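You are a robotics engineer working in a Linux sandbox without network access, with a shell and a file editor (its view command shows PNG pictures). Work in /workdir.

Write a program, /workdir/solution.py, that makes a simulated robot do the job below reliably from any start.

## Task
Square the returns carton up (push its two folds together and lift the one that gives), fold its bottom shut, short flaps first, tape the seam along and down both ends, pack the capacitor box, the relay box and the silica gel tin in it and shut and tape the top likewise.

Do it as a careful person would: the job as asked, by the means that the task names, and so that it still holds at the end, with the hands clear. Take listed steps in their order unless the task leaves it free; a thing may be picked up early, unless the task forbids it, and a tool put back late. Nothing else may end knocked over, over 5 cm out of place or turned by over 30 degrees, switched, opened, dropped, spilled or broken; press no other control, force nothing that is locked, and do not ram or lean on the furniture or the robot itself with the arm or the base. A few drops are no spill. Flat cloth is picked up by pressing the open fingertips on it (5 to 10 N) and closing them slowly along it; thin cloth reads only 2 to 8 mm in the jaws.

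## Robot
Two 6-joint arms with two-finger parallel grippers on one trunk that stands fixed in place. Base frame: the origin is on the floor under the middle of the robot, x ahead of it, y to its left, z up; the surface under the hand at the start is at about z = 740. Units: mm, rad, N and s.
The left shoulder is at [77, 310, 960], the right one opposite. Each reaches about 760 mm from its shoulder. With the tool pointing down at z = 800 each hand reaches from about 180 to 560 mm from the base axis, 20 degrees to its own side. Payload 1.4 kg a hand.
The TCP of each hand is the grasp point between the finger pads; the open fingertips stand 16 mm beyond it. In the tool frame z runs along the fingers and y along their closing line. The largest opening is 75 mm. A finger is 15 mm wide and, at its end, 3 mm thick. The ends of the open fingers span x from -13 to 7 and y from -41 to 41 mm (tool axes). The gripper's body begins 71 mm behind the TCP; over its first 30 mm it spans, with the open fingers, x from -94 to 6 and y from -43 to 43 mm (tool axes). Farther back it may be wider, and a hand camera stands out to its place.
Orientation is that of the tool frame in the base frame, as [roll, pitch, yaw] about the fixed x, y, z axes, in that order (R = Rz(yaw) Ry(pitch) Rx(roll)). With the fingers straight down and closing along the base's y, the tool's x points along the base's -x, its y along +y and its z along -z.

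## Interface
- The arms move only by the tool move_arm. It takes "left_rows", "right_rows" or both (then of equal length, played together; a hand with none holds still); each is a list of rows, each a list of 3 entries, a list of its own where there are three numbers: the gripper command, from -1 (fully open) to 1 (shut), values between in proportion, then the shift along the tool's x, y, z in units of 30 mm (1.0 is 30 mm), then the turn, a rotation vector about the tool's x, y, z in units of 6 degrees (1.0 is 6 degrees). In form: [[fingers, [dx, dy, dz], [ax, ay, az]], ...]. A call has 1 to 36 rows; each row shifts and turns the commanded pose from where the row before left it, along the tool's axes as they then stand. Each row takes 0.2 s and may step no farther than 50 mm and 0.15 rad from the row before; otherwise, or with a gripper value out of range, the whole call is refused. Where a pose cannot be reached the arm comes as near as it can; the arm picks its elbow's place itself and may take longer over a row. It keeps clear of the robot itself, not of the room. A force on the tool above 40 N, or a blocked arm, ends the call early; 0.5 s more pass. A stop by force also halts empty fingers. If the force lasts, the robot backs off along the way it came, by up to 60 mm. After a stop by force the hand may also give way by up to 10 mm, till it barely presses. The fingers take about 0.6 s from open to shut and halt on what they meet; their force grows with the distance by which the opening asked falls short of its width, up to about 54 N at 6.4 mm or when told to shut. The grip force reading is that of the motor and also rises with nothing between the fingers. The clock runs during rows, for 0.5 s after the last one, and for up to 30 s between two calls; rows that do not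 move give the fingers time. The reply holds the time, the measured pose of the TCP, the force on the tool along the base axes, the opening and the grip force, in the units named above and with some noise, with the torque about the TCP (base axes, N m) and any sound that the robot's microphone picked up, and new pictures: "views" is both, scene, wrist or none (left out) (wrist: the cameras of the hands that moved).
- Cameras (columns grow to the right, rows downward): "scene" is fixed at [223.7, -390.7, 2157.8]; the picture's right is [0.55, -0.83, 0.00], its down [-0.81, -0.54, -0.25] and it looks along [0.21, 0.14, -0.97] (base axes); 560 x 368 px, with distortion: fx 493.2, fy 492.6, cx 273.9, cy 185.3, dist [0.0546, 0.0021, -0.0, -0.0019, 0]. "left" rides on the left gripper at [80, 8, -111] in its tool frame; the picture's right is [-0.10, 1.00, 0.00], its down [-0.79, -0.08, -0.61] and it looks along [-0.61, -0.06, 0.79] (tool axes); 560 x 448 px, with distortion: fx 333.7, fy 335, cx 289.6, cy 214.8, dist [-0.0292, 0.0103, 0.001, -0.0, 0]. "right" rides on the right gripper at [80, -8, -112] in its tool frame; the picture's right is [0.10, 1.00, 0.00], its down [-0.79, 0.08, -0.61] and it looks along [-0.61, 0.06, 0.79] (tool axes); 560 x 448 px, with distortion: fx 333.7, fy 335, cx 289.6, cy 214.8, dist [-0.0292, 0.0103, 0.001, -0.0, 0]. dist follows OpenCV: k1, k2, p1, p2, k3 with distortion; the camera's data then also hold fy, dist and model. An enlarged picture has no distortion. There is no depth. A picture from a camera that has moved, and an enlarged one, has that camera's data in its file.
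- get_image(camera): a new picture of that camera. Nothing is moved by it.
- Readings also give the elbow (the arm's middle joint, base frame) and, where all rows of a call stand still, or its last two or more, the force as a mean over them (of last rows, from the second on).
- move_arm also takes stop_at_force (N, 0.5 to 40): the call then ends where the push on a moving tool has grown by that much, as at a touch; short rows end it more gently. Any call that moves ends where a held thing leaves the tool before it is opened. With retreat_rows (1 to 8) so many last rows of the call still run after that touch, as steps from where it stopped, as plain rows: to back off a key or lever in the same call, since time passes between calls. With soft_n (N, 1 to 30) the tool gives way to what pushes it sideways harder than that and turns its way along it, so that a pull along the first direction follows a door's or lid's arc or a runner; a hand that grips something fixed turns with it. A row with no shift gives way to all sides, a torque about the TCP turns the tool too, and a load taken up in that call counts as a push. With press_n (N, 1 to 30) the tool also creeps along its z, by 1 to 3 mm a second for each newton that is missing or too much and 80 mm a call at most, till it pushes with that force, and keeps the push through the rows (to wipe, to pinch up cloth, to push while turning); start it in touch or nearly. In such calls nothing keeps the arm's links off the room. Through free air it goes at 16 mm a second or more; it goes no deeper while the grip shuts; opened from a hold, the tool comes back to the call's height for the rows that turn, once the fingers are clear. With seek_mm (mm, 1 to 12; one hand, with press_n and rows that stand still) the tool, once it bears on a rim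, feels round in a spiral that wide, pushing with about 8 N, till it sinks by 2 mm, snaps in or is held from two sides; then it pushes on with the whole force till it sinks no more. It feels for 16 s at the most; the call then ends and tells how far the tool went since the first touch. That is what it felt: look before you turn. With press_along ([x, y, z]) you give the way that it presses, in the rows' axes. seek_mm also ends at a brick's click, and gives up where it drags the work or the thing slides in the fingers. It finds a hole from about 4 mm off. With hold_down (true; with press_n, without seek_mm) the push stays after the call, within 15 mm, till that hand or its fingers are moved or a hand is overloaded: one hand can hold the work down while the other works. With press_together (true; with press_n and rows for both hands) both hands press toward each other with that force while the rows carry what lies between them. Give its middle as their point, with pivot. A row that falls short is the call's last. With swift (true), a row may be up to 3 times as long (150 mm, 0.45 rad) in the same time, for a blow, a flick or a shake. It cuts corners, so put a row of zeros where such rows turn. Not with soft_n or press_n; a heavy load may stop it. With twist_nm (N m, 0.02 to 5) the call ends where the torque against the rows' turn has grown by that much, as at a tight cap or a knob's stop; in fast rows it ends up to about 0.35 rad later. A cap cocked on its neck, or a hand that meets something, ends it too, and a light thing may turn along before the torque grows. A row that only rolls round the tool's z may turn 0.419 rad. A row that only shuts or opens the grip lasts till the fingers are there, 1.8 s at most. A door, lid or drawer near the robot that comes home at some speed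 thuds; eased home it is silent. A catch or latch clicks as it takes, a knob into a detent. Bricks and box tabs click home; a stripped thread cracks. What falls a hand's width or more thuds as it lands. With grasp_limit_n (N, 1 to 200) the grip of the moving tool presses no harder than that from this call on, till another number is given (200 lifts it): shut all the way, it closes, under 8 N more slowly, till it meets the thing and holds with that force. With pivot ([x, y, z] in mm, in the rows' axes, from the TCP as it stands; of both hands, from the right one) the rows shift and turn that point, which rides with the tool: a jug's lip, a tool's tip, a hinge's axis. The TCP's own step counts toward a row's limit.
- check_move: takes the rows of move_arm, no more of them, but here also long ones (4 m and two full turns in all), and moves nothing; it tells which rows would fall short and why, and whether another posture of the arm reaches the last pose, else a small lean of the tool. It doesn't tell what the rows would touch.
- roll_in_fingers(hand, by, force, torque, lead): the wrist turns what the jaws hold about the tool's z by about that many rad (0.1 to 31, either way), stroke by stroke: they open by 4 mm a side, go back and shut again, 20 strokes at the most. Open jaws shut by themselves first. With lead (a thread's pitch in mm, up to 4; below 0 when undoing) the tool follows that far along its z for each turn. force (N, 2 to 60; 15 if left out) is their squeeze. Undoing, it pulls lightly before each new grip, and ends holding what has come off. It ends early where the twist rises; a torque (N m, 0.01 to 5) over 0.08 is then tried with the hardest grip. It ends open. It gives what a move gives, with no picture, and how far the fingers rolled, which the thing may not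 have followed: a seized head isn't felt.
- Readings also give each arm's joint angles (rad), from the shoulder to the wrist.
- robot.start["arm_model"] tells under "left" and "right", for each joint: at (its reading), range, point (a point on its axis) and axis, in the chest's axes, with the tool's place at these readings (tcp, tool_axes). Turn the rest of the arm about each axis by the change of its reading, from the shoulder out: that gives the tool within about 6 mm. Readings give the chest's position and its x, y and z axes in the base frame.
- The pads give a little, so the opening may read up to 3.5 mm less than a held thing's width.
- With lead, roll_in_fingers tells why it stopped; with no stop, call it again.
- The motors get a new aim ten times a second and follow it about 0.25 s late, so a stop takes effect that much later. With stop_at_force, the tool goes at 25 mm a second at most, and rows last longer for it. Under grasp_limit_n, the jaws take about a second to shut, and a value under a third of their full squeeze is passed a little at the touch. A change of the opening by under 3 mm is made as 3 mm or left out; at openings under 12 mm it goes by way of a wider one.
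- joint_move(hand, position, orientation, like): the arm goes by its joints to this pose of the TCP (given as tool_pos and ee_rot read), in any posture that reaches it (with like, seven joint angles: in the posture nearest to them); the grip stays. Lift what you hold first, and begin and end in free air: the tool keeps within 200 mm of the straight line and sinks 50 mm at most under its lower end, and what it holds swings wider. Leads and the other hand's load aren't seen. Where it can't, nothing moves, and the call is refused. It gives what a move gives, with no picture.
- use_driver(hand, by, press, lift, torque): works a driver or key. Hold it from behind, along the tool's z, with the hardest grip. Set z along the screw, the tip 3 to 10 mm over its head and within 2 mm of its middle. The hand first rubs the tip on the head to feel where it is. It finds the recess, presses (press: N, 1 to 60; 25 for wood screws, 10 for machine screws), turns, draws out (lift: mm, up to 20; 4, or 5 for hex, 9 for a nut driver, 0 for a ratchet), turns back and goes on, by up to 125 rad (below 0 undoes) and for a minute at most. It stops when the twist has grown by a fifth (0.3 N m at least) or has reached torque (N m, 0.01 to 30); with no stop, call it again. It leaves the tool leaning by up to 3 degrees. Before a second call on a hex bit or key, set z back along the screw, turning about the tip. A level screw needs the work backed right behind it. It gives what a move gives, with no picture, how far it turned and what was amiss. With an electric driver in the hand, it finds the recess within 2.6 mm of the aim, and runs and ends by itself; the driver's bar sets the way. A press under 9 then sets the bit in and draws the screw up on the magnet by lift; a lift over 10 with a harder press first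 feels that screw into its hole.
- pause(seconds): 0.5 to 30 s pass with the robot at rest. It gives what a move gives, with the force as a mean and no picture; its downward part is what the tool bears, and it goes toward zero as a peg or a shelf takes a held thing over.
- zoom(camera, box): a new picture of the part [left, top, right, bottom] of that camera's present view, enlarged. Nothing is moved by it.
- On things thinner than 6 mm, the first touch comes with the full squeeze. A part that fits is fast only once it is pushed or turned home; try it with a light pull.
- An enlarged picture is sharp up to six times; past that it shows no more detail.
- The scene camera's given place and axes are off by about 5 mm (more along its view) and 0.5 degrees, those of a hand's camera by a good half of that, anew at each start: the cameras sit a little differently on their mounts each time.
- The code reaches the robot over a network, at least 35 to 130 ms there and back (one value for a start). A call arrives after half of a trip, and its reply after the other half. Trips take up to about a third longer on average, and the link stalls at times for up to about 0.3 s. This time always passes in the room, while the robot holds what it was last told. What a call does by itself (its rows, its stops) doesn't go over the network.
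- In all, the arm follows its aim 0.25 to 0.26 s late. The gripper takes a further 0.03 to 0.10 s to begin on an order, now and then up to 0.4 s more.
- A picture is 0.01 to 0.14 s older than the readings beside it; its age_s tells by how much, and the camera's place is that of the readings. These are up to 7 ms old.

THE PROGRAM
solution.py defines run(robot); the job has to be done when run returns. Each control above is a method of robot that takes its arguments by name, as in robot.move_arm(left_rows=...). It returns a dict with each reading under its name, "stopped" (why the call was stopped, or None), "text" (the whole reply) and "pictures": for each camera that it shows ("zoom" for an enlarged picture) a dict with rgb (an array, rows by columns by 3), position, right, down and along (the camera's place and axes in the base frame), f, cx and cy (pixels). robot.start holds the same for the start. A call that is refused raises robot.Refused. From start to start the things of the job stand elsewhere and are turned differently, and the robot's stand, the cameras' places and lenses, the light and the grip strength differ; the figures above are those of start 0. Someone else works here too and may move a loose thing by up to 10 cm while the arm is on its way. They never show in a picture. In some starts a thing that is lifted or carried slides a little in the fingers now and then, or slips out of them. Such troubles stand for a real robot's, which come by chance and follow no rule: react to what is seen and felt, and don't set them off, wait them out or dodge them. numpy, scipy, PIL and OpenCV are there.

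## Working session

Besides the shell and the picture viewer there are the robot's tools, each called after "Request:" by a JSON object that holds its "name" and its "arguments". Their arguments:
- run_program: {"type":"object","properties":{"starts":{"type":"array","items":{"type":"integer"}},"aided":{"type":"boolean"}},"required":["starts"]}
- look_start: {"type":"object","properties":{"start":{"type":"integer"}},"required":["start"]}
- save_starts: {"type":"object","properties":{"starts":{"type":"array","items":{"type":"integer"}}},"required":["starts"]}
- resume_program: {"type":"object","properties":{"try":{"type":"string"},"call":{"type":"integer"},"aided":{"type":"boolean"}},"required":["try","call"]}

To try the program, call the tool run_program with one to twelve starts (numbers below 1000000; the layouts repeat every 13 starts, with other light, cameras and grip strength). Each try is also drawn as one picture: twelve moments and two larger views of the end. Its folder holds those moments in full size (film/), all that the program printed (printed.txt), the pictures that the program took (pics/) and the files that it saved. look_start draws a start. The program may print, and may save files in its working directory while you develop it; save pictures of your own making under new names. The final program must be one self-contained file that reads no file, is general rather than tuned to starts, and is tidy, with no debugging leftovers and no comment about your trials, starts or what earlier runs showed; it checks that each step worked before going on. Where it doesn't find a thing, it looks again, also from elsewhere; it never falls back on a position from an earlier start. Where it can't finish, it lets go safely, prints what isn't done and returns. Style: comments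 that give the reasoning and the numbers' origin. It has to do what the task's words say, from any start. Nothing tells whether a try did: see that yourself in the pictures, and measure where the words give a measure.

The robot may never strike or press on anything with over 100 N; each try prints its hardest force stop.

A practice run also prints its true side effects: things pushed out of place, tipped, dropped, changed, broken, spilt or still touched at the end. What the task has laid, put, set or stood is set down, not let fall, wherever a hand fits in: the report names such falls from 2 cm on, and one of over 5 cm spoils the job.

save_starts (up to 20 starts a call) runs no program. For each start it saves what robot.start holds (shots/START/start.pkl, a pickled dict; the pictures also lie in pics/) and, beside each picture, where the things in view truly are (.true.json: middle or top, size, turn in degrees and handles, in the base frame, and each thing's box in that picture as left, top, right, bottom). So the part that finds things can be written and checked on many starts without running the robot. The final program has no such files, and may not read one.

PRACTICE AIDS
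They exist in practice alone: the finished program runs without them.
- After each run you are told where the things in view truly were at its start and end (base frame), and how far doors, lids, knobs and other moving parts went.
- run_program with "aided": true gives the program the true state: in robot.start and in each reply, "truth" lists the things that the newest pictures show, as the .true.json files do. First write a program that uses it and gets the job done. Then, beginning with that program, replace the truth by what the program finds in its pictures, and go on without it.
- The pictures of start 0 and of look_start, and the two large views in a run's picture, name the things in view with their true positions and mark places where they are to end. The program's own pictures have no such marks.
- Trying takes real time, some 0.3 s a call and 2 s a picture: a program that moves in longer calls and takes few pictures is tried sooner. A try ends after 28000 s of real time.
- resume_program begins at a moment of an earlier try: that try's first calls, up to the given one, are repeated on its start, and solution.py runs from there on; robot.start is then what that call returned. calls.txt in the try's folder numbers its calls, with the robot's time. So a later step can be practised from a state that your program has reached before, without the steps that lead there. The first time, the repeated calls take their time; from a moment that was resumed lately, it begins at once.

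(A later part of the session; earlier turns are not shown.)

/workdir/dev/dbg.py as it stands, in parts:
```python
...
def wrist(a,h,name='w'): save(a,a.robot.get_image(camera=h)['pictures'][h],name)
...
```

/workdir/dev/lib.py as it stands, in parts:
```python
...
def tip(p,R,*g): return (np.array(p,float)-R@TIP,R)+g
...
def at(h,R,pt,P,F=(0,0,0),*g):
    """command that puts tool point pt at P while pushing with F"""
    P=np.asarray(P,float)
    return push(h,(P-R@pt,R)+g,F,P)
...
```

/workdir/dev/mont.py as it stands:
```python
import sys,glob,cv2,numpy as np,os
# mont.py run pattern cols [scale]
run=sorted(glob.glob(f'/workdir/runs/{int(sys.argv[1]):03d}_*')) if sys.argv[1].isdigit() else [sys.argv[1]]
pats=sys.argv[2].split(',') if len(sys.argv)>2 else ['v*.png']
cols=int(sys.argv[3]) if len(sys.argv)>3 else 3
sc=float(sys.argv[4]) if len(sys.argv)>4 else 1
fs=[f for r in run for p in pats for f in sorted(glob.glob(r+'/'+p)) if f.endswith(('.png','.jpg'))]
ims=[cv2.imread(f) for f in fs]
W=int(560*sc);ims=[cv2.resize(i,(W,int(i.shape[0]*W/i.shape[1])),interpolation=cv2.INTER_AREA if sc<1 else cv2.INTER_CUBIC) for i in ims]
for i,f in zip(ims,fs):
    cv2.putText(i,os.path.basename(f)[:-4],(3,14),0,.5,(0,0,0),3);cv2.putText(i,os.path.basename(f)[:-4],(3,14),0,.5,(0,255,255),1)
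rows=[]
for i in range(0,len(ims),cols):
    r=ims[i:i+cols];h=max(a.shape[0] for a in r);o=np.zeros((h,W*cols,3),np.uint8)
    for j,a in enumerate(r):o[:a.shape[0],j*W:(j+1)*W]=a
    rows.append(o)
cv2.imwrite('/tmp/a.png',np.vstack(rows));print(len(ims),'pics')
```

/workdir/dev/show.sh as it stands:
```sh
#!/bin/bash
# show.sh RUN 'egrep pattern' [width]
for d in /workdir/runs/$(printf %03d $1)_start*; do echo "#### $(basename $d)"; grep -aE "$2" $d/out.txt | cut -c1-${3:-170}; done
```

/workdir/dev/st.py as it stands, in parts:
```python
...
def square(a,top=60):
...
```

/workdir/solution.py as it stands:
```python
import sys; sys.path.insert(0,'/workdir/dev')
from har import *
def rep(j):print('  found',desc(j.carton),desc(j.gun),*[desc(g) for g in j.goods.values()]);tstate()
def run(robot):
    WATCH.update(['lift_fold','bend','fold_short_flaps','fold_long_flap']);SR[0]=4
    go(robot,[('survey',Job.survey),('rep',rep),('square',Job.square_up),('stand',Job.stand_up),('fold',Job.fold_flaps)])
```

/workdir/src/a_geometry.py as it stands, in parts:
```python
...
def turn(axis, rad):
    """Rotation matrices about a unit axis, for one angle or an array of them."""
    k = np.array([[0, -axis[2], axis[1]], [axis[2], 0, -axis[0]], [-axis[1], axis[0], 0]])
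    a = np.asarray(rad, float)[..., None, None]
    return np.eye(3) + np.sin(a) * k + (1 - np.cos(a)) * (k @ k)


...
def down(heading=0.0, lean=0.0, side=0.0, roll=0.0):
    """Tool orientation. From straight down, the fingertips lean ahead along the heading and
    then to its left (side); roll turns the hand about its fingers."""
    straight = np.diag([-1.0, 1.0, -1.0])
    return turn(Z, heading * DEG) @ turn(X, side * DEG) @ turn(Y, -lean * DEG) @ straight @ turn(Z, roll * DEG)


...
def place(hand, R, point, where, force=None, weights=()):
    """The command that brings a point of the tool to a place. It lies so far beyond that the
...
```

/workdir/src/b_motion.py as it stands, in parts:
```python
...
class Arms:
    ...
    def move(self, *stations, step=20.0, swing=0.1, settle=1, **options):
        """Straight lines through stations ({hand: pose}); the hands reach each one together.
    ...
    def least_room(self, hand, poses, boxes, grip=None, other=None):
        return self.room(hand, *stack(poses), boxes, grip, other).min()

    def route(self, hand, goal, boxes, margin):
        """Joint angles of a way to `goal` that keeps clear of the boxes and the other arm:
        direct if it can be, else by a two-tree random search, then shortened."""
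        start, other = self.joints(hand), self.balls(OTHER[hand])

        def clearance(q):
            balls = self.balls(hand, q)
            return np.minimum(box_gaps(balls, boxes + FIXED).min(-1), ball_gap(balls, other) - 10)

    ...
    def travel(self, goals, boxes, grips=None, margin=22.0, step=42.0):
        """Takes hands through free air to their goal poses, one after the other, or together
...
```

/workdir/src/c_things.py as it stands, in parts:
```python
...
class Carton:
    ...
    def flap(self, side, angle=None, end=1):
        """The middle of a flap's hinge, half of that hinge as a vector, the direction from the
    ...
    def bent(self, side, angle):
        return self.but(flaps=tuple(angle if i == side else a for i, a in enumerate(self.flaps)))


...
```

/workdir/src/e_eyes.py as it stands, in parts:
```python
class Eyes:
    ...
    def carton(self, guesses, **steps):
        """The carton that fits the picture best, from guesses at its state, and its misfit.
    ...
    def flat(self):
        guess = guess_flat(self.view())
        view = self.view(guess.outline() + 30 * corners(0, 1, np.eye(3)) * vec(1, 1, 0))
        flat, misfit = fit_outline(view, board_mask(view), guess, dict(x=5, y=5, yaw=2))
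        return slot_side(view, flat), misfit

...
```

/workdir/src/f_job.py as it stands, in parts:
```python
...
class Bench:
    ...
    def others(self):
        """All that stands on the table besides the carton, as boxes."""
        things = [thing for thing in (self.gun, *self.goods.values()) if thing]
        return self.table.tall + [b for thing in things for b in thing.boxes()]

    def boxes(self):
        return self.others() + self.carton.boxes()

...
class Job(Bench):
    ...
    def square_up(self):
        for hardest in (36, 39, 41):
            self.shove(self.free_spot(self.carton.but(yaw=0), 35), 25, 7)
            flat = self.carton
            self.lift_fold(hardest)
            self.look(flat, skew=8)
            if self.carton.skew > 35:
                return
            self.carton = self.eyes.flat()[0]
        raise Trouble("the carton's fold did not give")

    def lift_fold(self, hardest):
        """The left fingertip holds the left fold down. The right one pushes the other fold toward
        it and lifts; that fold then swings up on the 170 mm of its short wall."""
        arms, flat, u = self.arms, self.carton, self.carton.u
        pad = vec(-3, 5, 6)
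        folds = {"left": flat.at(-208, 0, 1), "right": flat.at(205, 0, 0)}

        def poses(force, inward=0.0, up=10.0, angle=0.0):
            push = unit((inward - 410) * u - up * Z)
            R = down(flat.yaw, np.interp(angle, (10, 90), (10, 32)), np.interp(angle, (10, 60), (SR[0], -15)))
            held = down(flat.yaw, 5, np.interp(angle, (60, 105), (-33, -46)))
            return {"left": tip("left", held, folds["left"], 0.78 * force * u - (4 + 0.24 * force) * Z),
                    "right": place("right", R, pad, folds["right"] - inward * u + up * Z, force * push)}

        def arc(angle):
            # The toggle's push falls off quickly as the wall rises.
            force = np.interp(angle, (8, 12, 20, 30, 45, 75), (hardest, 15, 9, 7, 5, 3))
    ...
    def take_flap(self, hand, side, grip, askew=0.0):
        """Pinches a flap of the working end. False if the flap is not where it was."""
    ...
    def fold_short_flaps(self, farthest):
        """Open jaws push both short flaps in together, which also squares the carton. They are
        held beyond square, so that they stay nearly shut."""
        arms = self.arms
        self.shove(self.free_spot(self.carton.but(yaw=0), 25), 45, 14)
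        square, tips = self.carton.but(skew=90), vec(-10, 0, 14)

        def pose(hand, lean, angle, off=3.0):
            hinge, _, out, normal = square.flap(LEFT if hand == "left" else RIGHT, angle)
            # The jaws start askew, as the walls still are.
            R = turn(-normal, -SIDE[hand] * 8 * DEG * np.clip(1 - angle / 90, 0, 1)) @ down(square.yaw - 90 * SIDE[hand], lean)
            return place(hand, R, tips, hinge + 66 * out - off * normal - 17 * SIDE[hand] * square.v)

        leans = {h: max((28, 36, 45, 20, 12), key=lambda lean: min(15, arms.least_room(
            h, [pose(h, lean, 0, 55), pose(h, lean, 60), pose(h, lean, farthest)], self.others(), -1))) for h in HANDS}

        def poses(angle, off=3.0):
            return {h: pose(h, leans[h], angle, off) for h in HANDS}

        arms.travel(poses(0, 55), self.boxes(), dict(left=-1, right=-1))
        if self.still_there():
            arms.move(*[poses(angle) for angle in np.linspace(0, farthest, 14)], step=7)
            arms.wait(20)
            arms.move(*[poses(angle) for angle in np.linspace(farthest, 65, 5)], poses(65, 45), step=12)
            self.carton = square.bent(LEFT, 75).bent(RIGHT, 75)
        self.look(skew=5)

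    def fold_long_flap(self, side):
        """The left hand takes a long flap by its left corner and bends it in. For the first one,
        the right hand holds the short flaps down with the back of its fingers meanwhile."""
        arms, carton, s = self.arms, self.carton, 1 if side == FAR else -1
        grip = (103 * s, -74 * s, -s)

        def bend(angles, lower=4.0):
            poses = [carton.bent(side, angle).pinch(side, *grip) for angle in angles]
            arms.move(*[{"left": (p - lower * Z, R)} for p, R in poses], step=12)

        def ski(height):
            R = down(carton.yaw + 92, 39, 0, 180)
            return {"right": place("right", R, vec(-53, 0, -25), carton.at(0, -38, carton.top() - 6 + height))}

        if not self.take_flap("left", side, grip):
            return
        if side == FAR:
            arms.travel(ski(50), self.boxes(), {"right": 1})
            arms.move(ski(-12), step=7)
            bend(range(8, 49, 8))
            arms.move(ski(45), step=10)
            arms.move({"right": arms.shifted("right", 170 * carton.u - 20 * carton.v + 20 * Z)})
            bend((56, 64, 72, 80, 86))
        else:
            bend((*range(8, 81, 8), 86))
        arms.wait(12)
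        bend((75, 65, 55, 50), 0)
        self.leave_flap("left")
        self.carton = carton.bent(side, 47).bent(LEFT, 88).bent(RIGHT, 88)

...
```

```bash
cd /workdir; python3 - <<'E'
s=open('src/b_motion.py').read()
s=s.replace('''    def route(self''','''    def easiest(self, hand, options, poses, boxes, grip=None, enough=10.0):
        """The first of the options whose poses leave enough room, or else the one that leaves most."""
        return max(options, key=lambda option: min(enough, self.least_room(hand, poses(option), boxes, grip)))

    def route(self''')
open('src/b_motion.py','w').write(s)
s=open('src/f_job.py').read()
s=s.replace('''        folds = {"left": flat.at(-208, 0, 1), "right": flat.at(205, 0, 0)}
''','''        folds = {"left": flat.at(-208, 0, 1), "right": flat.at(205, 0, 0)}
        lean, side = arms.easiest("left", itertools.product((5, 15, 25), (-33, -42, -50)), lambda o: [
            tip("left", down(flat.yaw, *o), folds["left"] + 10 * Z, force * u) for force in (0, 28)], self.others(), 1, 8)
''')
s=s.replace("held = down(flat.yaw, 5, np.interp(angle, (60, 105), (-33, -46)))","held = down(flat.yaw, lean, np.interp(angle, (60, 105), (side, -48)))")
a=s.index("        def pose(hand, lean, angle, off=3.0):");b=s.index("        arms.travel(poses(0, 55)")
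s=s[:a]+'''        def pose(hand, lean, tilt, angle, off=3.0):
            hinge, _, out, normal = square.flap(LEFT if hand == "left" else RIGHT, angle)
            # While the flap stands up, tilting the hand within its plane eases the wrist.
            R = turn(normal, SIDE[hand] * tilt * DEG * max(1 - angle / 110, 0)) @ down(square.yaw - 90 * SIDE[hand], lean)
            return place(hand, R, tips, hinge + 66 * out - off * normal - 17 * SIDE[hand] * square.v)

        ways = {h: arms.easiest(h, itertools.product((28, 36, 45), (8, 15, 22)), lambda o: [
            pose(h, *o, 0, 55), pose(h, *o, 60), pose(h, *o, 65, 45), pose(h, *o, farthest)], self.others(), -1) for h in HANDS}

        def poses(angle, off=3.0):
            return {h: pose(h, *ways[h], angle, off) for h in HANDS}

'''+s[b:]
a=s.index("        def ski(height):");b=s.index("        if not self.take_flap(\"left\", side")
s=s[:a]+'''        def back_of_fingers(heading, height):
            # Leaning by 39 degrees, the fingers' sloping backs lie level across both flaps.
            R = down(carton.yaw + heading, 39, 0, 180)
            return place("right", R, vec(-53, 0, -25), carton.at(0, -38, carton.top() - 6 + height))

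'''+s[b:]
a=s.index("            arms.travel(ski(50)");b=s.index("            bend((56, 64")
s=s[:a]+'''            heading = arms.easiest("right", (92, 80, 68, 56), lambda o: [back_of_fingers(o, 48)], self.others(), 1)
            arms.travel({"right": back_of_fingers(heading, 48)}, self.boxes(), {"right": 1})
            arms.move({"right": back_of_fingers(heading, -12)}, step=7)
            bend(range(8, 49, 8))
            arms.move({"right": back_of_fingers(heading, 45)}, step=10)
            arms.travel({"right": (carton.at(170, -20, carton.top() + 50), down(carton.yaw + 30, 25))},
                        self.others() + carton.bent(side, 48).boxes())
'''+s[b:]
open('src/f_job.py','w').write(s)
E
for s in 22 17; do python3 dev/mock.py $s | tail -12; grep -E 'shove C|FAIL|DONE|grip' /tmp/mock/out.txt | cut -c1-200 | head; done
```

```text
WARN reach right -0.04 [  -1.6   31.8   59.    90.5   27.9 -101. ]   after   fold_short_flaps:2
WARN reach right -0.03 [ -2.8  30.2  61.1  89.8  25.6 -95.5]   after   fold_short_flaps:2
mock end   look t=196 C(450,-175,y0,p90
  shove C(440,-215,y0,p0,s2) -> C(467,-238,y24,p0,s2) [(array([-156.,  139.,    3.]), array([ 0.4,  0.1, -0.9])), (array([-156., -139.,    3.]), array([-0.4, -0.1, -0.9]))]
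  shove C(440,-215,y0,p0,s2) -> C(440,-215,y0,p0,s2) [(array([-208.,    0.,    3.]), array([ 0.2,  0. , -1. ])), (array([208.,   0.,   3.]), array([ 0.1,  0.4, -0.9]))]
   grip right (0, -15, 1) 15.96470910880984 [ 450. -175.  876.]
DONE t=196
mock end     raise Trouble("a pose is o
  shove C(455,-370,y0,p0,s2) -> C(455,-370,y0,p0,s2) [(array([-208.,    0.,    3.]), array([ 0.5,  0.4, -0.7])), (array([208.,   0.,   3.]), array([ 0.1,  0. , -1. ]))]
   grip right (60, 30, -1) 17.99106850979029 [ 450. -230.  876.]
FAILED fold Trouble("a pose is out of the right arm's reach")
```

```bash
cd /workdir; python3 - <<'E'
s=open('src/f_job.py').read()
s=s.replace('''            # While the flap stands up, tilting the hand within its plane eases the wrist.
            R = turn(normal, SIDE[hand] * tilt * DEG * max(1 - angle / 110, 0)) @ down(square.yaw - 90 * SIDE[hand], lean)
''','''            # Tilting the hand ahead eases the wrist; the more upright the flap, the less that matters to it.
            R = turn(square.u, tilt * DEG * (1 - angle / 170)) @ down(square.yaw - 90 * SIDE[hand], lean)
''')
s=s.replace("pose(h, *o, 65, 45), pose(h, *o, farthest)]","pose(h, *o, 65, 30), pose(h, *o, farthest)]").replace("poses(65, 45), step=12)","poses(65, 30), step=12)")
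open('src/f_job.py','w').write(s)
E
for s in 22 17; do python3 dev/mock.py $s | tail -12; grep -E 'FAIL|DONE|grip' -A3 /tmp/mock/out.txt | cut -c1-200 | tail -4; done
```

```text
mock end   look t=195 C(450,-175,y0,p90
  take_flap:208 t=110 | r [ 341 -216  890] e=[0 0 0] F=[0 1 1] w=3.0
  stand_up:247 t=115 | r [ 504 -205  980] e=[0 0 0] F=[0 1 1] w=3.0
--
DONE t=195
WARN reach right 0.01 [ -24.1   28.4   66.2   84.2   31.5 -117.5]   after == fold call=50 t=10
mock end   look t=178 C(450,-230,y0,p90
  take_flap:208 t=91 | r [ 355 -304  891] e=[0 0 0] F=[1 0 0] w=3.0
  stand_up:247 t=97 | r [ 504 -194  981] e=[0 0 0] F=[1 0 0] w=3.0
--
DONE t=178
```

Request:
{"name": "run_program", "arguments": {"starts": [6,17,25,16]}}

```text
start 6: the program ran to its end; ended at 239 s after 126 calls; force stops 0; side effects: none; picture: runs/053_start6/film.png
truly, at the start (base frame, mm): returns carton middle [491.0, -7.0, 742.0], turned -85.0 degrees; capacitor box middle [599.0, 328.0, 769.0], turned -21.0 degrees; returns carton inside top [446.0, -11.0, 828.0], turned -85.0 degrees; relay box middle [494.0, 263.0, 766.0], turned -79.0 degrees; silica gel tin middle [611.0, 190.0, 769.0], turned -178.0 degrees; returns carton front bottom flap middle [397.0, -15.0, 742.0], turned to 0.0 degrees (shut 90.0, open 0.0); returns carton left bottom flap middle [398.0, 21.0, 749.0], turned to 0.0 degrees (shut 90.0, open 0.0); returns carton back bottom flap middle [412.0, -184.0, 752.0], turned to 0.0 degrees (shut 90.0, open 0.0); returns carton left wall middle [488.0, 28.0, 749.0], turned to 2.0 degrees (shut 90.0, open 0.0); returns carton back wall middle [505.0, -176.0, 752.0], turned to 178.0 degrees (shut 90.0, open 0.0); returns carton left top flap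 middle [578.0, 36.0, 749.0], turned to 0.0 degrees (shut 90.0, open 0.0); returns carton front top flap middle [584.0, 1.0, 742.0], turned to 0.0 degrees (shut 90.0, open 0.0); returns board middle [492.0, 263.0, 744.0], turned -79.0 degrees; returns carton back top flap middle [599.0, -168.0, 752.0], turned to 0.0 degrees (shut 90.0, open 0.0)
truly, at the end (base frame, mm): returns carton middle [452.0, -21.0, 742.0], turned -83.0 degrees; capacitor box middle [599.0, 328.0, 769.0], turned -21.0 degrees; returns carton inside top [408.0, -26.0, 828.0], turned -83.0 degrees; relay box middle [494.0, 263.0, 766.0], turned -79.0 degrees; silica gel tin middle [611.0, 190.0, 769.0], turned -178.0 degrees; returns carton left wall middle [448.0, 14.0, 749.0], turned to 2.0 degrees (shut 90.0, open 0.0); returns board middle [492.0, 263.0, 744.0], turned -79.0 degrees; returns carton left bottom flap middle [359.0, 4.0, 749.0], turned to -0.0 degrees (shut 90.0, open 0.0); returns carton left top flap middle [537.0, 24.0, 749.0], turned to 0.1 degrees (shut 90.0, open 0.0); returns carton front bottom flap middle [359.0, -32.0, 742.0], turned to 0.3 degrees (shut 90.0, open 0.0); returns carton front top flap middle [545.0, -10.0, 742.0], turned to 0.2 degrees (shut 90.0, open 0.0); returns carton back bottom flap middle [378.0, -200.0, 751.0], turned to 0.2 degrees (shut 90.0, open 0.0); returns carton back wall middle [471.0, -190.0, 752.0], turned to 178.0 degrees (shut 90.0, open 0.0); returns carton back top flap middle [565.0, -179.0, 751.0], turned to 0.3 degrees (shut 90.0, open 0.0); red tape gun middle [496.0, -468.0, 769.0], turned -12.0 degrees
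truly, parts that move: returns carton front bottom flap turns from 90 (shut) to 0 (open) degrees: 0 at the start, 0 to 0.5 on the way, 0.3 at the end; returns carton left bottom flap turns from 90 (shut) to 0 (open) degrees: 0 at the start, 0 to 0 on the way, -0 at the end; returns carton back bottom flap turns from 90 (shut) to 0 (open) degrees: 0 at the start, 0 to 0.2 on the way, 0.2 at the end; returns carton left wall turns from 90 (shut) to 0 (open) degrees: 2 at the start, 2 to 7.7 on the way, 2 at the end; returns carton back wall turns from 90 (shut) to 0 (open) degrees: 178 at the start, 172.3 to 178 on the way, 178 at the end; returns carton left top flap turns from 90 (shut) to 0 (open) degrees: 0 at the start, 0 to 0.1 on the way, 0.1 at the end; returns carton front top flap turns from 90 (shut) to 0 (open) degrees: 0 at the start, 0 to 0.3 on the way, 0.2 at the end; returns carton back top flap turns from 90 (shut) to 0 (open) degrees: 0 at the start, 0 to 0.3 on the way, 0.3 at the end

start 17: the program ran to its end; ended at 219 s after 80 calls; force stops 0; side effects: none; picture: runs/053_start17/film.png
truly, at the start (base frame, mm): returns carton middle [429.0, -274.0, 742.0], turned -98.0 degrees; capacitor box middle [499.0, -38.0, 769.0], turned -115.0 degrees; returns carton inside top [385.0, -268.0, 828.0], turned -98.0 degrees; relay box middle [448.0, 64.0, 766.0], turned -110.0 degrees; silica gel tin middle [293.0, 137.0, 763.0], turned 147.0 degrees; returns carton left bottom flap middle [345.0, -227.0, 749.0], turned to 0.0 degrees (shut 90.0, open 0.0); returns carton front bottom flap middle [336.0, -261.0, 742.0], turned to 0.0 degrees (shut 90.0, open 0.0); returns carton left wall middle [434.0, -239.0, 749.0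], turned to 2.0 degrees (shut 90.0, open 0.0); returns carton back bottom flap middle [312.0, -429.0, 752.0], turned to 0.0 degrees (shut 90.0, open 0.0); returns carton back wall middle [405.0, -442.0, 752.0], turned to 178.0 degrees (shut 90.0, open 0.0); returns carton left top flap middle [523.0, -252.0, 749.0], turned to 0.0 degrees (shut 90.0, open 0.0); returns carton front top flap middle [522.0, -288.0, 742.0], turned to 0.0 degrees (shut 90.0, open 0.0); returns carton back top flap middle [498.0, -456.0, 752.0], turned to 0.0 degrees (shut 90.0, open 0.0); returns board middle [446.0, 65.0, 744.0], turned -110.0 degrees
truly, at the end (base frame, mm): returns carton middle [361.0, -289.0, 876.0], turned -83.0 degrees; capacitor box middle [524.0, -40.0, 769.0], turned -97.0 degrees; returns carton inside top [447.0, -278.0, 921.0], turned -83.0 degrees; relay box middle [448.0, 64.0, 766.0], turned -109.0 degrees; silica gel tin middle [293.0, 137.0, 763.0], turned 147.0 degrees; returns board middle [446.0, 65.0, 744.0], turned -109.0 degrees; returns carton left bottom flap middle [431.0, -154.0, 966.0], turned to -0.4 degrees (shut 90.0, open 0.0); returns carton right bottom flap middle [462.0, -396.0, 966.0], turned to 0.2 degrees (shut 90.0, open 0.0); returns carton front bottom flap middle [361.0, -289.0, 970.0], turned to 0.6 degrees (shut 90.0, open 0.0); returns carton left wall middle [431.0, -154.0, 876.0], turned to 91.9 degrees (shut 90.0, open 0.0); returns carton right wall middle [462.0, -396.0, 876.0], turned to 91.9 degrees (shut 90.0, open 0.0); red tape gun middle [442.0, -699.0, 769.0], turned 9.0 degrees
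truly, parts that move: returns carton left bottom flap turns from 90 (shut) to 0 (open) degrees: 0 at the start, -0.4 to 0 on the way, -0.4 at the end; returns carton front bottom flap turns from 90 (shut) to 0 (open) degrees: 0 at the start, 0 to 0.6 on the way, 0.6 at the end; returns carton left wall turns from 90 (shut) to 0 (open) degrees: 2 at the start, 2 to 133.6 on the way, 91.9 at the end; returns carton back bottom flap turns from 90 (shut) to 0 (open) degrees: 0 at the start, -8.5 to 17.3 on the way, 3.5 at the end; returns carton back wall turns from 90 (shut) to 0 (open) degrees: 178 at the start, 46.4 to 178 on the way, 88.1 at the end; returns carton left top flap turns from 90 (shut) to 0 (open) degrees: 0 at the start, 0 to 0.1 on the way, 0.1 at the end; returns carton front top flap turns from 90 (shut) to 0 (open) degrees: 0 at the start, 0 to 13 on the way, 1.2 at the end; returns carton back top flap turns from 90 (shut) to 0 (open) degrees: 0 at the start, 0 to 0 on the way, -0 at the end

start 25: the program ran to its end; ended at 23 s after 13 calls; force stops 0; side effects: none; picture: runs/053_start25/film.png
truly, at the start (base frame, mm): capacitor box middle [714.0, 235.0, 765.0], turned -141.0 degrees; returns carton inside top [435.0, -142.0, 828.0], turned -91.0 degrees; relay box middle [562.0, 145.0, 766.0], turned -66.0 degrees; silica gel tin middle [528.0, 26.0, 768.0], turned 131.0 degrees; returns carton front bottom flap middle [386.0, -141.0, 742.0], turned to 0.0 degrees (shut 90.0, open 0.0); returns carton left bottom flap middle [390.0, -106.0, 749.0], turned to 0.0 degrees (shut 90.0, open 0.0); returns carton back bottom flap middle [384.0, -311.0, 752.0], turned to 0.0 degrees (shut 90.0, open 0.0); returns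 carton left wall middle [480.0, -107.0, 749.0], turned to 2.0 degrees (shut 90.0, open 0.0); returns carton back wall middle [478.0, -312.0, 752.0], turned to 178.0 degrees (shut 90.0, open 0.0); returns carton left top flap middle [570.0, -108.0, 749.0], turned to 0.0 degrees (shut 90.0, open 0.0); returns carton front top flap middle [573.0, -143.0, 742.0], turned to 0.0 degrees (shut 90.0, open 0.0); returns carton back top flap middle [571.0, -313.0, 752.0], turned to 0.0 degrees (shut 90.0, open 0.0)
truly, at the end (base frame, mm): returns carton middle [480.0, -142.0, 742.0], turned -91.0 degrees; capacitor box middle [714.0, 235.0, 765.0], turned -141.0 degrees; returns carton inside top [435.0, -142.0, 828.0], turned -91.0 degrees; relay box middle [562.0, 145.0, 766.0], turned -66.0 degrees; silica gel tin middle [528.0, 26.0, 768.0], turned 131.0 degrees; returns carton left wall middle [480.0, -107.0, 749.0], turned to 2.0 degrees (shut 90.0, open 0.0); returns carton left bottom flap middle [390.0, -106.0, 749.0], turned to 0.0 degrees (shut 90.0, open 0.0); returns carton front bottom flap middle [386.0, -141.0, 742.0], turned to 0.0 degrees (shut 90.0, open 0.0); returns carton back wall middle [478.0, -312.0, 752.0], turned to 178.0 degrees (shut 90.0, open 0.0); returns carton back bottom flap middle [384.0, -311.0, 752.0], turned to 0.0 degrees (shut 90.0, open 0.0); returns carton left top flap middle [570.0, -108.0, 749.0], turned to 0.0 degrees (shut 90.0, open 0.0); returns carton front top flap middle [573.0, -143.0, 742.0], turned to 0.0 degrees (shut 90.0, open 0.0); returns carton back top flap middle [571.0, -313.0, 752.0], turned to 0.0 degrees (shut 90.0, open 0.0); returns board middle [560.0, 144.0, 744.0], turned -66.0 degrees; red tape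 gun middle [537.0, -572.0, 769.0], turned -4.0 degrees; leaflet middle [905.0, -234.0, 873.0], turned -78.0 degrees
truly, parts that move: returns carton front bottom flap turns from 90 (shut) to 0 (open) degrees: 0 at the start, 0 to 0 on the way, 0 at the end; returns carton left bottom flap turns from 90 (shut) to 0 (open) degrees: 0 at the start, 0 to 0 on the way, 0 at the end; returns carton back bottom flap turns from 90 (shut) to 0 (open) degrees: 0 at the start, 0 to 0 on the way, 0 at the end; returns carton left wall turns from 90 (shut) to 0 (open) degrees: 2 at the start, 2 to 2 on the way, 2 at the end; returns carton back wall turns from 90 (shut) to 0 (open) degrees: 178 at the start, 178 to 178 on the way, 178 at the end; returns carton left top flap turns from 90 (shut) to 0 (open) degrees: 0 at the start, 0 to 0 on the way, 0 at the end; returns carton front top flap turns from 90 (shut) to 0 (open) degrees: 0 at the start, 0 to 0 on the way, 0 at the end; returns carton back top flap turns from 90 (shut) to 0 (open) degrees: 0 at the start, 0 to 0 on the way, 0 at the end

start 16: the program ran to its end; ended at 402 s after 186 calls; force stops 2, the hardest at 40 N; side effects: w returns board was pushed out of place; picture: runs/053_start16/film.png
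truly, at the start (base frame, mm): returns carton middle [476.0, -154.0, 742.0], turned -54.0 degrees; capacitor box middle [585.0, 170.0, 769.0], turned 16.0 degrees; returns carton inside top [440.0, -180.0, 828.0], turned -54.0 degrees; relay box middle [505.0, 101.0, 766.0], turned -76.0 degrees; silica gel tin middle [374.0, 95.0, 771.0], turned 38.0 degrees; returns carton left bottom flap middle [383.0, -178.0, 749.0], turned to 0.0 degrees (shut 90.0, open 0.0); returns carton front bottom flap middle [400.0, -209.0, 742.0], turned to 0.0 degrees (shut 90.0, open 0.0); returns carton left wall middle [456.0, -126.0, 749.0], turned to 2.0 degrees (shut 90.0, open 0.0); returns carton back bottom flap middle [500.0, -347.0, 752.0], turned to 0.0 degrees (shut 90.0, open 0.0); returns carton left top flap middle [529.0, -73.0, 749.0], turned to 0.0 degrees (shut 90.0, open 0.0); returns carton front top flap middle [552.0, -99.0, 742.0], turned to 0.0 degrees (shut 90.0, open 0.0); returns carton back wall middle [576.0, -292.0, 752.0], turned to 178.0 degrees (shut 90.0, open 0.0)
truly, at the end (base frame, mm): returns carton middle [467.0, -104.0, 742.0], turned -68.0 degrees; capacitor box middle [601.0, 250.0, 769.0], turned 3.0 degrees; returns carton inside top [426.0, -121.0, 828.0], turned -68.0 degrees; relay box middle [509.0, 201.0, 766.0], turned -88.0 degrees; silica gel tin middle [379.0, 221.0, 771.0], turned 27.0 degrees; returns carton right bottom flap middle [461.0, -328.0, 745.0], turned to 0.1 degrees (shut 90.0, open 0.0); returns carton left wall middle [454.0, -71.0, 749.0], turned to 2.0 degrees (shut 90.0, open 0.0); returns carton back bottom flap middle [444.0, -297.0, 752.0], turned to 0.1 degrees (shut 90.0, open 0.0); returns carton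 left top flap middle [537.0, -37.0, 748.0], turned to 0.3 degrees (shut 90.0, open 0.0); returns carton left bottom flap middle [370.0, -105.0, 749.0], turned to 0.1 degrees (shut 90.0, open 0.0); returns carton front top flap middle [554.0, -68.0, 742.0], turned to 0.0 degrees (shut 90.0, open 0.0); returns board middle [507.0, 202.0, 744.0], turned -88.0 degrees; returns carton front bottom flap middle [380.0, -139.0, 742.0], turned to 0.2 degrees (shut 90.0, open 0.0); returns carton back wall middle [531.0, -261.0, 752.0], turned to 178.0 degrees (shut 90.0, open 0.0); red tape gun middle [492.0, -661.0, 769.0], turned -10.0 degrees; returns carton back top flap middle [618.0, -226.0, 751.0], turned to 0.3 degrees (shut 90.0, open 0.0)
truly, parts that move: returns carton left bottom flap turns from 90 (shut) to 0 (open) degrees: 0 at the start, 0 to 0.2 on the way, 0.1 at the end; returns carton front bottom flap turns from 90 (shut) to 0 (open) degrees: 0 at the start, 0 to 0.4 on the way, 0.2 at the end; returns carton left wall turns from 90 (shut) to 0 (open) degrees: 2 at the start, 2 to 8.4 on the way, 2 at the end; returns carton back bottom flap turns from 90 (shut) to 0 (open) degrees: 0 at the start, -0.2 to 0.5 on the way, 0.1 at the end; returns carton left top flap turns from 90 (shut) to 0 (open) degrees: 0 at the start, -0.1 to 0.3 on the way, 0.3 at the end; returns carton front top flap turns from 90 (shut) to 0 (open) degrees: 0 at the start, 0 to 0 on the way, 0 at the end; returns carton back wall turns from 90 (shut) to 0 (open) degrees: 178 at the start, 171.6 to 178 on the way, 178 at the end; returns carton back top flap turns from 90 (shut) to 0 (open) degrees: 0 at the start, 0 to 0.5 on the way, 0.3 at the end
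```

```bash
cd /workdir; dev/show.sh 53 'lineup|shove C|look|FAIL|WARN|DONE|grip|   \|' 150 | uniq | awk '{c[$1 $2]++; if(c[$1 $2]<9)print}'; sed -n '/== square/,$p' runs/053_start6/out.txt | grep -a 'lift_fold\|  T \|   |' | head -44 | cut -c1-150 | sed 's/lift_fold//' | paste - - | cut -c1-200; tail -9 runs/053_start25/out.txt | cut -c1-150
```

```text
#### 053_start16
  lineup [array([ 1.8, 16. ,  0. ]), array([-10.1,   1.2,  -0. ])]
  shove C(440,-230,y0,p0,s2) -> C(440,-230,y-0,p0,s2) [(array([-208.,    0.,    3.]), array([ 0.2,  0. , -1. ])), (array([208.,   0.,   3.]), array([ 
  look t=53 C(425,-215,y2,p0,s2)
  look t=92 C(406,-87,y4,p0,s-31)
  shove C(440,-230,y0,p0,s2) -> C(440,-230,y-0,p0,s2) [(array([   0., -139.,    3.]), array([ 0.4,  0.2, -0.9])), (array([  0., 139.,   3.]), array([ 
  look t=131 C(433,-178,y-7,p0,s2)
  shove C(440,-230,y0,p0,s2) -> C(440,-230,y-0,p0,s2) [(array([-208.,    0.,    3.]), array([ 0.2,  0. , -1. ])), (array([208.,   0.,   3.]), array([ 
  look t=156 C(436,-157,y-7,p0,s2)
  shove C(440,-230,y0,p0,s2) -> C(440,-230,y-0,p0,s2) [(array([-208.,    0.,    3.]), array([-0.1,  0.4, -0.9])), (array([208.,   0.,   3.]), array([ 
  look t=181 C(432,-204,y-1,p0,s2)
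  shove C(440,-230,y0,p0,s2) -> C(440,-230,y0,p0,s2) [(array([-208.,    0.,    3.]), array([ 0.2,  0. , -1. ])), (array([208.,   0.,   3.]), array([ 0
  look t=206 C(436,-205,y-1,p0,s2)
  shove C(440,-230,y0,p0,s2) -> C(440,-230,y-0,p0,s2) [(array([-208.,    0.,    3.]), array([ 0.2,  0. , -1. ])), (array([208.,   0.,   3.]), array([ 
  look t=230 C(435,-202,y0,p0,s2)
  shove C(440,-230,y0,p0,s2) -> C(440,-230,y0,p0,s2) [(array([-208.,    0.,    3.]), array([ 0.2,  0. , -1. ])), (array([208.,   0.,   3.]), array([ 0
  look t=255 C(436,-203,y0,p0,s2)
  shove C(440,-230,y0,p0,s2) -> C(440,-230,y-0,p0,s2) [(array([-208.,    0.,    3.]), array([ 0.2,  0. , -1. ])), (array([208.,   0.,   3.]), array([ 
  look t=280 C(436,-205,y-1,p0,s2)
   | stopped in row 7 (left hand): the force on the tool passed its limit at 40 N (the readings are from after the stop); the commanded pose is now th
  look t=319 C(507,-189,y21,p0,s-3)
  look t=350 C(434,-207,y1,p0,s2)
   | stopped in row 8 (left hand): the force on the tool passed its limit at 40 N (the readings are from after the stop); the commanded pose is now th
  look t=393 C(504,-174,y22,p0,s-2)
FAILED square Trouble("the carton's fold did not give")
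#### 053_start17
  lineup [array([-4.5, -3.2, -0. ])]
  shove C(430,-345,y0,p0,s2) -> C(430,-345,y-0,p0,s2) [(array([-208.,    0.,    3.]), array([ 0.2,  0.4, -0.9])), (array([208.,   0.,   3.]), array([ 
  look t=55 C(427,-335,y-1,p0,s2)
  look t=66 C(428,-331,y0,p0,s-2)
  look t=128 C(444,-369,y1,p0,s113)
   grip right (30, 30, -1) 16.981453666995662 [ 490. -260.  876.]
  look t=151 C(444,-400,y1,p0,s92)
   grip right (0, 15, -1) 17.56675262318075 [ 475. -250.  876.]
  look t=182 C(444,-268,y8,p90,s89)
FAILED fold Trouble("a pose is out of the right arm's reach")
#### 053_start25
WARN arms -28
   | right hand out of reach, approached as far as the arm can: row 18 (row 18: the arm would meet the other arm; short by 21.0 mm and 0.052 rad)
FAILED survey Trouble('an arm was stopped on its way')
#### 053_start6
WARN hits left -7 ball 15 row 0 of 22
  lineup [array([ 7.2,  5.7, -0. ]), array([-2.9,  7.6, -0. ])]
  shove C(450,-160,y0,p0,s2) -> C(450,-160,y-0,p0,s2) [(array([-208.,    0.,    3.]), array([ 0.2,  0. , -1. ])), (array([208.,   0.,   3.]), array([ 
  look t=50 C(459,-141,y2,p0,s2)
   | stopped in row 6 (right hand): the arm was blocked; the commanded pose is now the measured one
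  look t=86 C(466,-137,y7,p0,s-6)
  shove C(450,-160,y0,p0,s2) -> C(450,-160,y-0,p0,s2) [(array([-208.,    0.,    3.]), array([ 0.2,  0. , -1. ])), (array([208.,   0.,   3.]), array([ 
  look t=112 C(460,-144,y5,p0,s2)
   | stopped in row 8 (right hand): the arm was blocked; the commanded pose is now the measured one
  look t=157 C(466,-103,y7,p0,s-2)
  shove C(450,-160,y0,p0,s2) -> C(450,-160,y-0,p0,s2) [(array([-208.,    0.,    3.]), array([ 0.2,  0. , -1. ])), (array([208.,   0.,   3.]), array([ 
  look t=186 C(460,-138,y4,p0,s2)
   | stopped in row 8 (right hand): the arm was blocked; the commanded pose is now the measured one
  look t=232 C(464,-101,y7,p0,s-4)
FAILED square Trouble("the carton's fold did not give")
  :181 t=65 | l [448  83 741] e=[ 1 28 -5] F=[ 1 22 20] | r [ 466 -322  744] e=[  1 -16  -3] F=[ 1 -5  1]	  :185 t=67 | l [449  85 742] e=[ 2 15 -5] F=[ 1 11  8] | r [ 470 -319  748] e=[  6 -38  -5] F
  :185 t=70 | l [448  84 742] e=[ 3 23 -9] F=[ 1 15 11] | r [ 473 -316  754] e=[ 10 -53  -9] F=[  3 -17  -1]	  :185 t=72 | l [446  83 742] e=[  4  30 -14] F=[ 3 20 10] | r [ 475 -312  758] e=[ 14 -67 
  :185 t=74 | l [443  84 742] e=[  4  38 -19] F=[ 3 24 12] | r [ 478 -308  763] e=[ 20 -79 -21] F=[  3 -26   2]	   | stopped in row 6 (right hand): the arm was blocked; the commanded pose is now the m
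  :185 STOP t=75 | l [442  90 742] e=[0 0 0] F=[0 4 5] | r [ 485 -317  767] e=[0 0 0] F=[1 1 1]	  :186 t=81 | l [447  72 743] e=[-2 -8  1] F=[ 1  0 -1] | r [ 462 -256  846] e=[-3  7  3] F=[ 0 -2  0]
  :190 t=84 | l [449  77 742] e=[ -2 -11   4] F=[ 0 -1  2] | r [ 462 -311  762] e=[-4 12  0] F=[-3  0  2]	  :199 t=86 | l [450 117 762] e=[-1 -6 -1] F=[ 1 -1 -2] | r [ 463 -338  800] e=[-4 10 -2] F=[ 
  :181 t=128 | l [437  84 740] e=[-1 32 -6] F=[-3 24 24] | r [ 480 -319  743] e=[  4 -11  -3] F=[ 1 -4 -1]	  :185 t=130 | l [438  87 742] e=[ 2 15 -5] F=[ 1 10  9] | r [ 483 -315  747] e=[ 10 -36  -6]
  :185 t=132 | l [438  86 742] e=[  3  23 -10] F=[-2 16  8] | r [ 486 -312  753] e=[ 16 -53 -10] F=[  4 -18   0]	  :185 t=135 | l [437  85 742] e=[  5  31 -15] F=[ 0 20  8] | r [ 489 -308  759] e=[ 22
   | stopped in row 8 (right hand): the arm was blocked; the commanded pose is now the measured one	  :185 STOP t=137 | l [437  90 742] e=[0 0 0] F=[0 5 3] | r [ 497 -317  763] e=[0 0 0] F=[1 0 1]
  :185 t=145 | l [424  31 773] e=[-2 -4  2] F=[1 1 0] | r [ 453 -185  811] e=[-4  9 10] F=[-1  0 -1]	  :186 t=150 | l [435  69 749] e=[ -3 -12   7] F=[-2  0  2] | r [ 469 -254  845] e=[-3  7  3] F=[0 
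  :190 t=153 | l [437  73 748] e=[ -3 -16  10] F=[ 0 -2  4] | r [ 471 -309  764] e=[-6 11  2] F=[-2  1  0]	  :199 t=154 | l [435 118 763] e=[-2 -6  0] F=[ 2 -1 -1] | r [ 473 -335  797] e=[-6 10 -5] F=
  :181 t=202 | l [439  89 741] e=[-1 31 -5] F=[-2 26 22] | r [ 475 -315  744] e=[  2 -13  -3] F=[-2 -3  0]	  :185 t=205 | l [441  92 742] e=[ 1 16 -5] F=[ 2 10  8] | r [ 477 -310  746] e=[  7 -36  -6]
  :185 t=207 | l [440  91 742] e=[  3  24 -10] F=[ 2 16 10] | r [ 481 -306  753] e=[ 13 -54 -11] F=[  0 -18   0]	  :185 t=210 | l [437  92 742] e=[  3  34 -16] F=[ 1 21 12] | r [ 484 -301  757] e=[ 19
   | stopped in row 8 (right hand): the arm was blocked; the commanded pose is now the measured one	  :185 STOP t=212 | l [436  97 742] e=[0 0 0] F=[1 4 3] | r [ 493 -310  761] e=[0 0 0] F=[1 1 0]
  :185 t=220 | l [425  32 775] e=[-3 -5  2] F=[ 1 -1 -1] | r [ 450 -176  816] e=[-4  8 10] F=[0 0 1]	  :186 t=224 | l [439  75 749] e=[ -3 -11   7] F=[-1 -1  3] | r [ 467 -249  847] e=[-3  7  4] F=[-1
  :190 t=228 | l [440  78 748] e=[ -3 -16  10] F=[ 1 -2  5] | r [ 468 -304  763] e=[-6 12  1] F=[-2  0  1]	  :199 t=229 | l [438 123 763] e=[-2 -6  0] F=[2 0 0] | r [ 470 -330  800] e=[-6 11 -2] F=[ 0
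Traceback (most recent call last):
  File "/workdir/dev/har.py", line 58, in g
    r=f(s,*a,**k)
  File "/workdir/src/e_eyes.py", line 77, in line_up
    arms.travel({hand: (p[best], R[best])}, boxes, {hand: 1})
    ~~~~~~~~~~~^^^^^^^^^^^^^^^^^^^^^^^^^^^^^^^^^^^^^^^^^^^^^^
  File "/workdir/src/b_motion.py", line 185, in travel
    raise Trouble("an arm was stopped on its way")
dbg.Trouble: an arm was stopped on its way
```

```bash
cd /workdir; grep -a -A7 'look t=206' runs/053_start16/out.txt | cut -c1-170;  sed -n '/look t=53/,/look t=92/p' runs/053_start16/out.txt | cut -c1-150; sed -n '/look t=66/,/look t=128/p' runs/053_start17/out.txt | cut -c1-150; python3 dev/mont.py runs/053_start17 'v01[0-9]*.jpg' 5 0.6
```

```text
  look t=206 C(436,-205,y-1,p0,s2)
  shove C(440,-230,y0,p0,s2) -> C(440,-230,y-0,p0,s2) [(array([-208.,    0.,    3.]), array([ 0.2,  0. , -1. ])), (array([208.,   0.,   3.]), array([ 0.1,  0. , -1. ]))]
   fit v021_fit C(435,-201,y-1,p0,s2) 0.013
  touch:88 STOP t=217 | l [438  25 741] e=[0 0 0] F=[-1  0  2]
  touch:88 STOP t=220 | r [ 430 -435  740] e=[0 0 0] F=[-1  1  0]
  shove:131 t=222 | l [432   1 742] e=[-3 17 -3] F=[0 6 2] | r [ 435 -413  739] e=[  0 -25   3] F=[ 0 -9  3]
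  shove:132 t=224 | l [430  -4 741] e=[-6 35 -3] F=[-1 12  6] | r [ 436 -419  738] e=[-5 -7  3] F=[-2 -3  6]
  shove:133 t=227 | l [440   1 769] e=[ 0  1 -2] F=[ 1 -2 -1] | r [ 441 -459  768] e=[ 1  1 -2] F=[1 0 0]
  look t=53 C(425,-215,y2,p0,s2)
   fit v010_fit C(425,-214,y2,p0,s2) 0.022
  touch:88 STOP t=62 | l [416  21 748] e=[0 0 0] F=[0 1 2]
  touch:88 STOP t=64 | r [ 435 -444  743] e=[0 0 0] F=[2 0 0]
  lift_fold:181 t=68 | l [413 -18 752] e=[ 1  0 -1] F=[1 0 0] | r [ 436 -389  744] e=[ 2 -9 -2] F=[ 0 -3 -1]
  lift_fold:185 t=71 | l [412 -29 753] e=[-1  1  0] F=[-1  1  0] | r [ 430 -359  748] e=[ -2 -11  -4] F=[ 1 -5 -1]
  lift_fold:185 t=74 | l [410 -38 757] e=[ 0  0 -1] F=[-1  1  0] | r [ 428 -340  758] e=[ -2 -11  -4] F=[-1 -5 -1]
  lift_fold:185 t=76 | l [408 -46 762] e=[ 0  0 -1] F=[-1  0  1] | r [ 428 -321  767] e=[ -1 -10  -4] F=[ 0 -4 -1]
  lift_fold:185 t=78 | l [405 -52 767] e=[ 0  1 -1] F=[0 0 1] | r [ 426 -303  776] e=[ -2 -10  -6] F=[-1 -6 -1]
  lift_fold:185 t=80 | l [404 -57 771] e=[ 2  3 -2] F=[-2  3  1] | r [ 425 -292  784] e=[  0 -16  -9] F=[-2 -8  0]
  lift_fold:186 t=84 | l [415 -28 752] e=[ 0 -7  4] F=[ 0 -1  2] | r [ 431 -332  842] e=[-1  0 -1] F=[ 1  0 -1]
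  lift_fold:190 t=88 | l [416 -23 751] e=[ -1 -10   8] F=[-1 -2  2] | r [ 432 -390  764] e=[-1  1  1] F=[-1  1  0]
  lift_fold:199 t=89 | l [416  20 767] e=[ 0 -2 -1] F=[ 0 -1 -1] | r [ 432 -415  801] e=[-2  1 -1] F=[ 1  0 -1]
   fit v011_fit C(406,-87,y4,p0,s-31) 0.065
  look t=92 C(406,-87,y4,p0,s-31)
  look t=66 C(428,-331,y0,p0,s-2)
   fit v013_fit C(427,-335,y-1,p0,s2) 0.032
   fit v014_fit C(428,-332,y-1,p0,s2) 0.031
  touch:88 STOP t=79 | l [ 429 -100  751] e=[0 0 0] F=[ 0  2 -1]
  touch:88 STOP t=81 | r [ 424 -564  742] e=[0 0 0] F=[ 1 -1  2]
  lift_fold:181 t=85 | l [ 428 -129  750] e=[ 7 10 -4] F=[2 7 4] | r [ 436 -528  742] e=[  6 -26  -1] F=[-1 -6  0]
  lift_fold:185 t=87 | l [ 427 -128  750] e=[ 6 13 -5] F=[ 1 10  5] | r [ 443 -525  747] e=[ 13 -39  -3] F=[  0 -12   0]
  lift_fold:185 t=89 | l [ 425 -128  750] e=[  9  22 -10] F=[ 1 13  6] | r [ 449 -521  753] e=[ 17 -56  -5] F=[  2 -14   0]
  lift_fold:185 t=91 | l [ 421 -127  749] e=[ 11  31 -15] F=[ 4 16 10] | r [ 459 -515  758] e=[ 26 -70  -9] F=[  2 -21   1]
  lift_fold:185 t=94 | l [ 415 -127  749] e=[ 11  39 -21] F=[ 2 22 13] | r [ 466 -510  764] e=[ 31 -83 -14] F=[  2 -23   1]
  lift_fold:185 t=96 | l [ 392 -129  748] e=[ -5  45 -28] F=[-2 25 12] | r [ 478 -502  770] e=[ 42 -95 -19] F=[  2 -25   2]
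  lift_fold:186 t=101 | l [ 397 -122  746] e=[-27   9  -2] F=[-8  7  8] | r [ 436 -491  847] e=[  7 -21   5] F=[-1 -4  1]
  lift_fold:194 t=107 | l [ 430 -133  755] e=[ 1 -6 10] F=[-6  3 10] | r [ 431 -280  887] e=[-2 -5  3] F=[-1 -2  2]
  lift_fold:196 t=123 | l [ 430 -130  750] e=[ 2 -3  4] F=[-1  2  2] | r [ 438 -396  902] e=[7 4 6] F=[-1  2  4]
  lift_fold:199 t=125 | l [429 -93 771] e=[ 0 -1  0] F=[ 2  0 -1] | r [ 434 -469  910] e=[5 1 4] F=[-1  2  4]
   fit v015_fit C(444,-369,y1,p0,s113) 0.071
  look t=128 C(444,-369,y1,p0,s113)
10 pics
```

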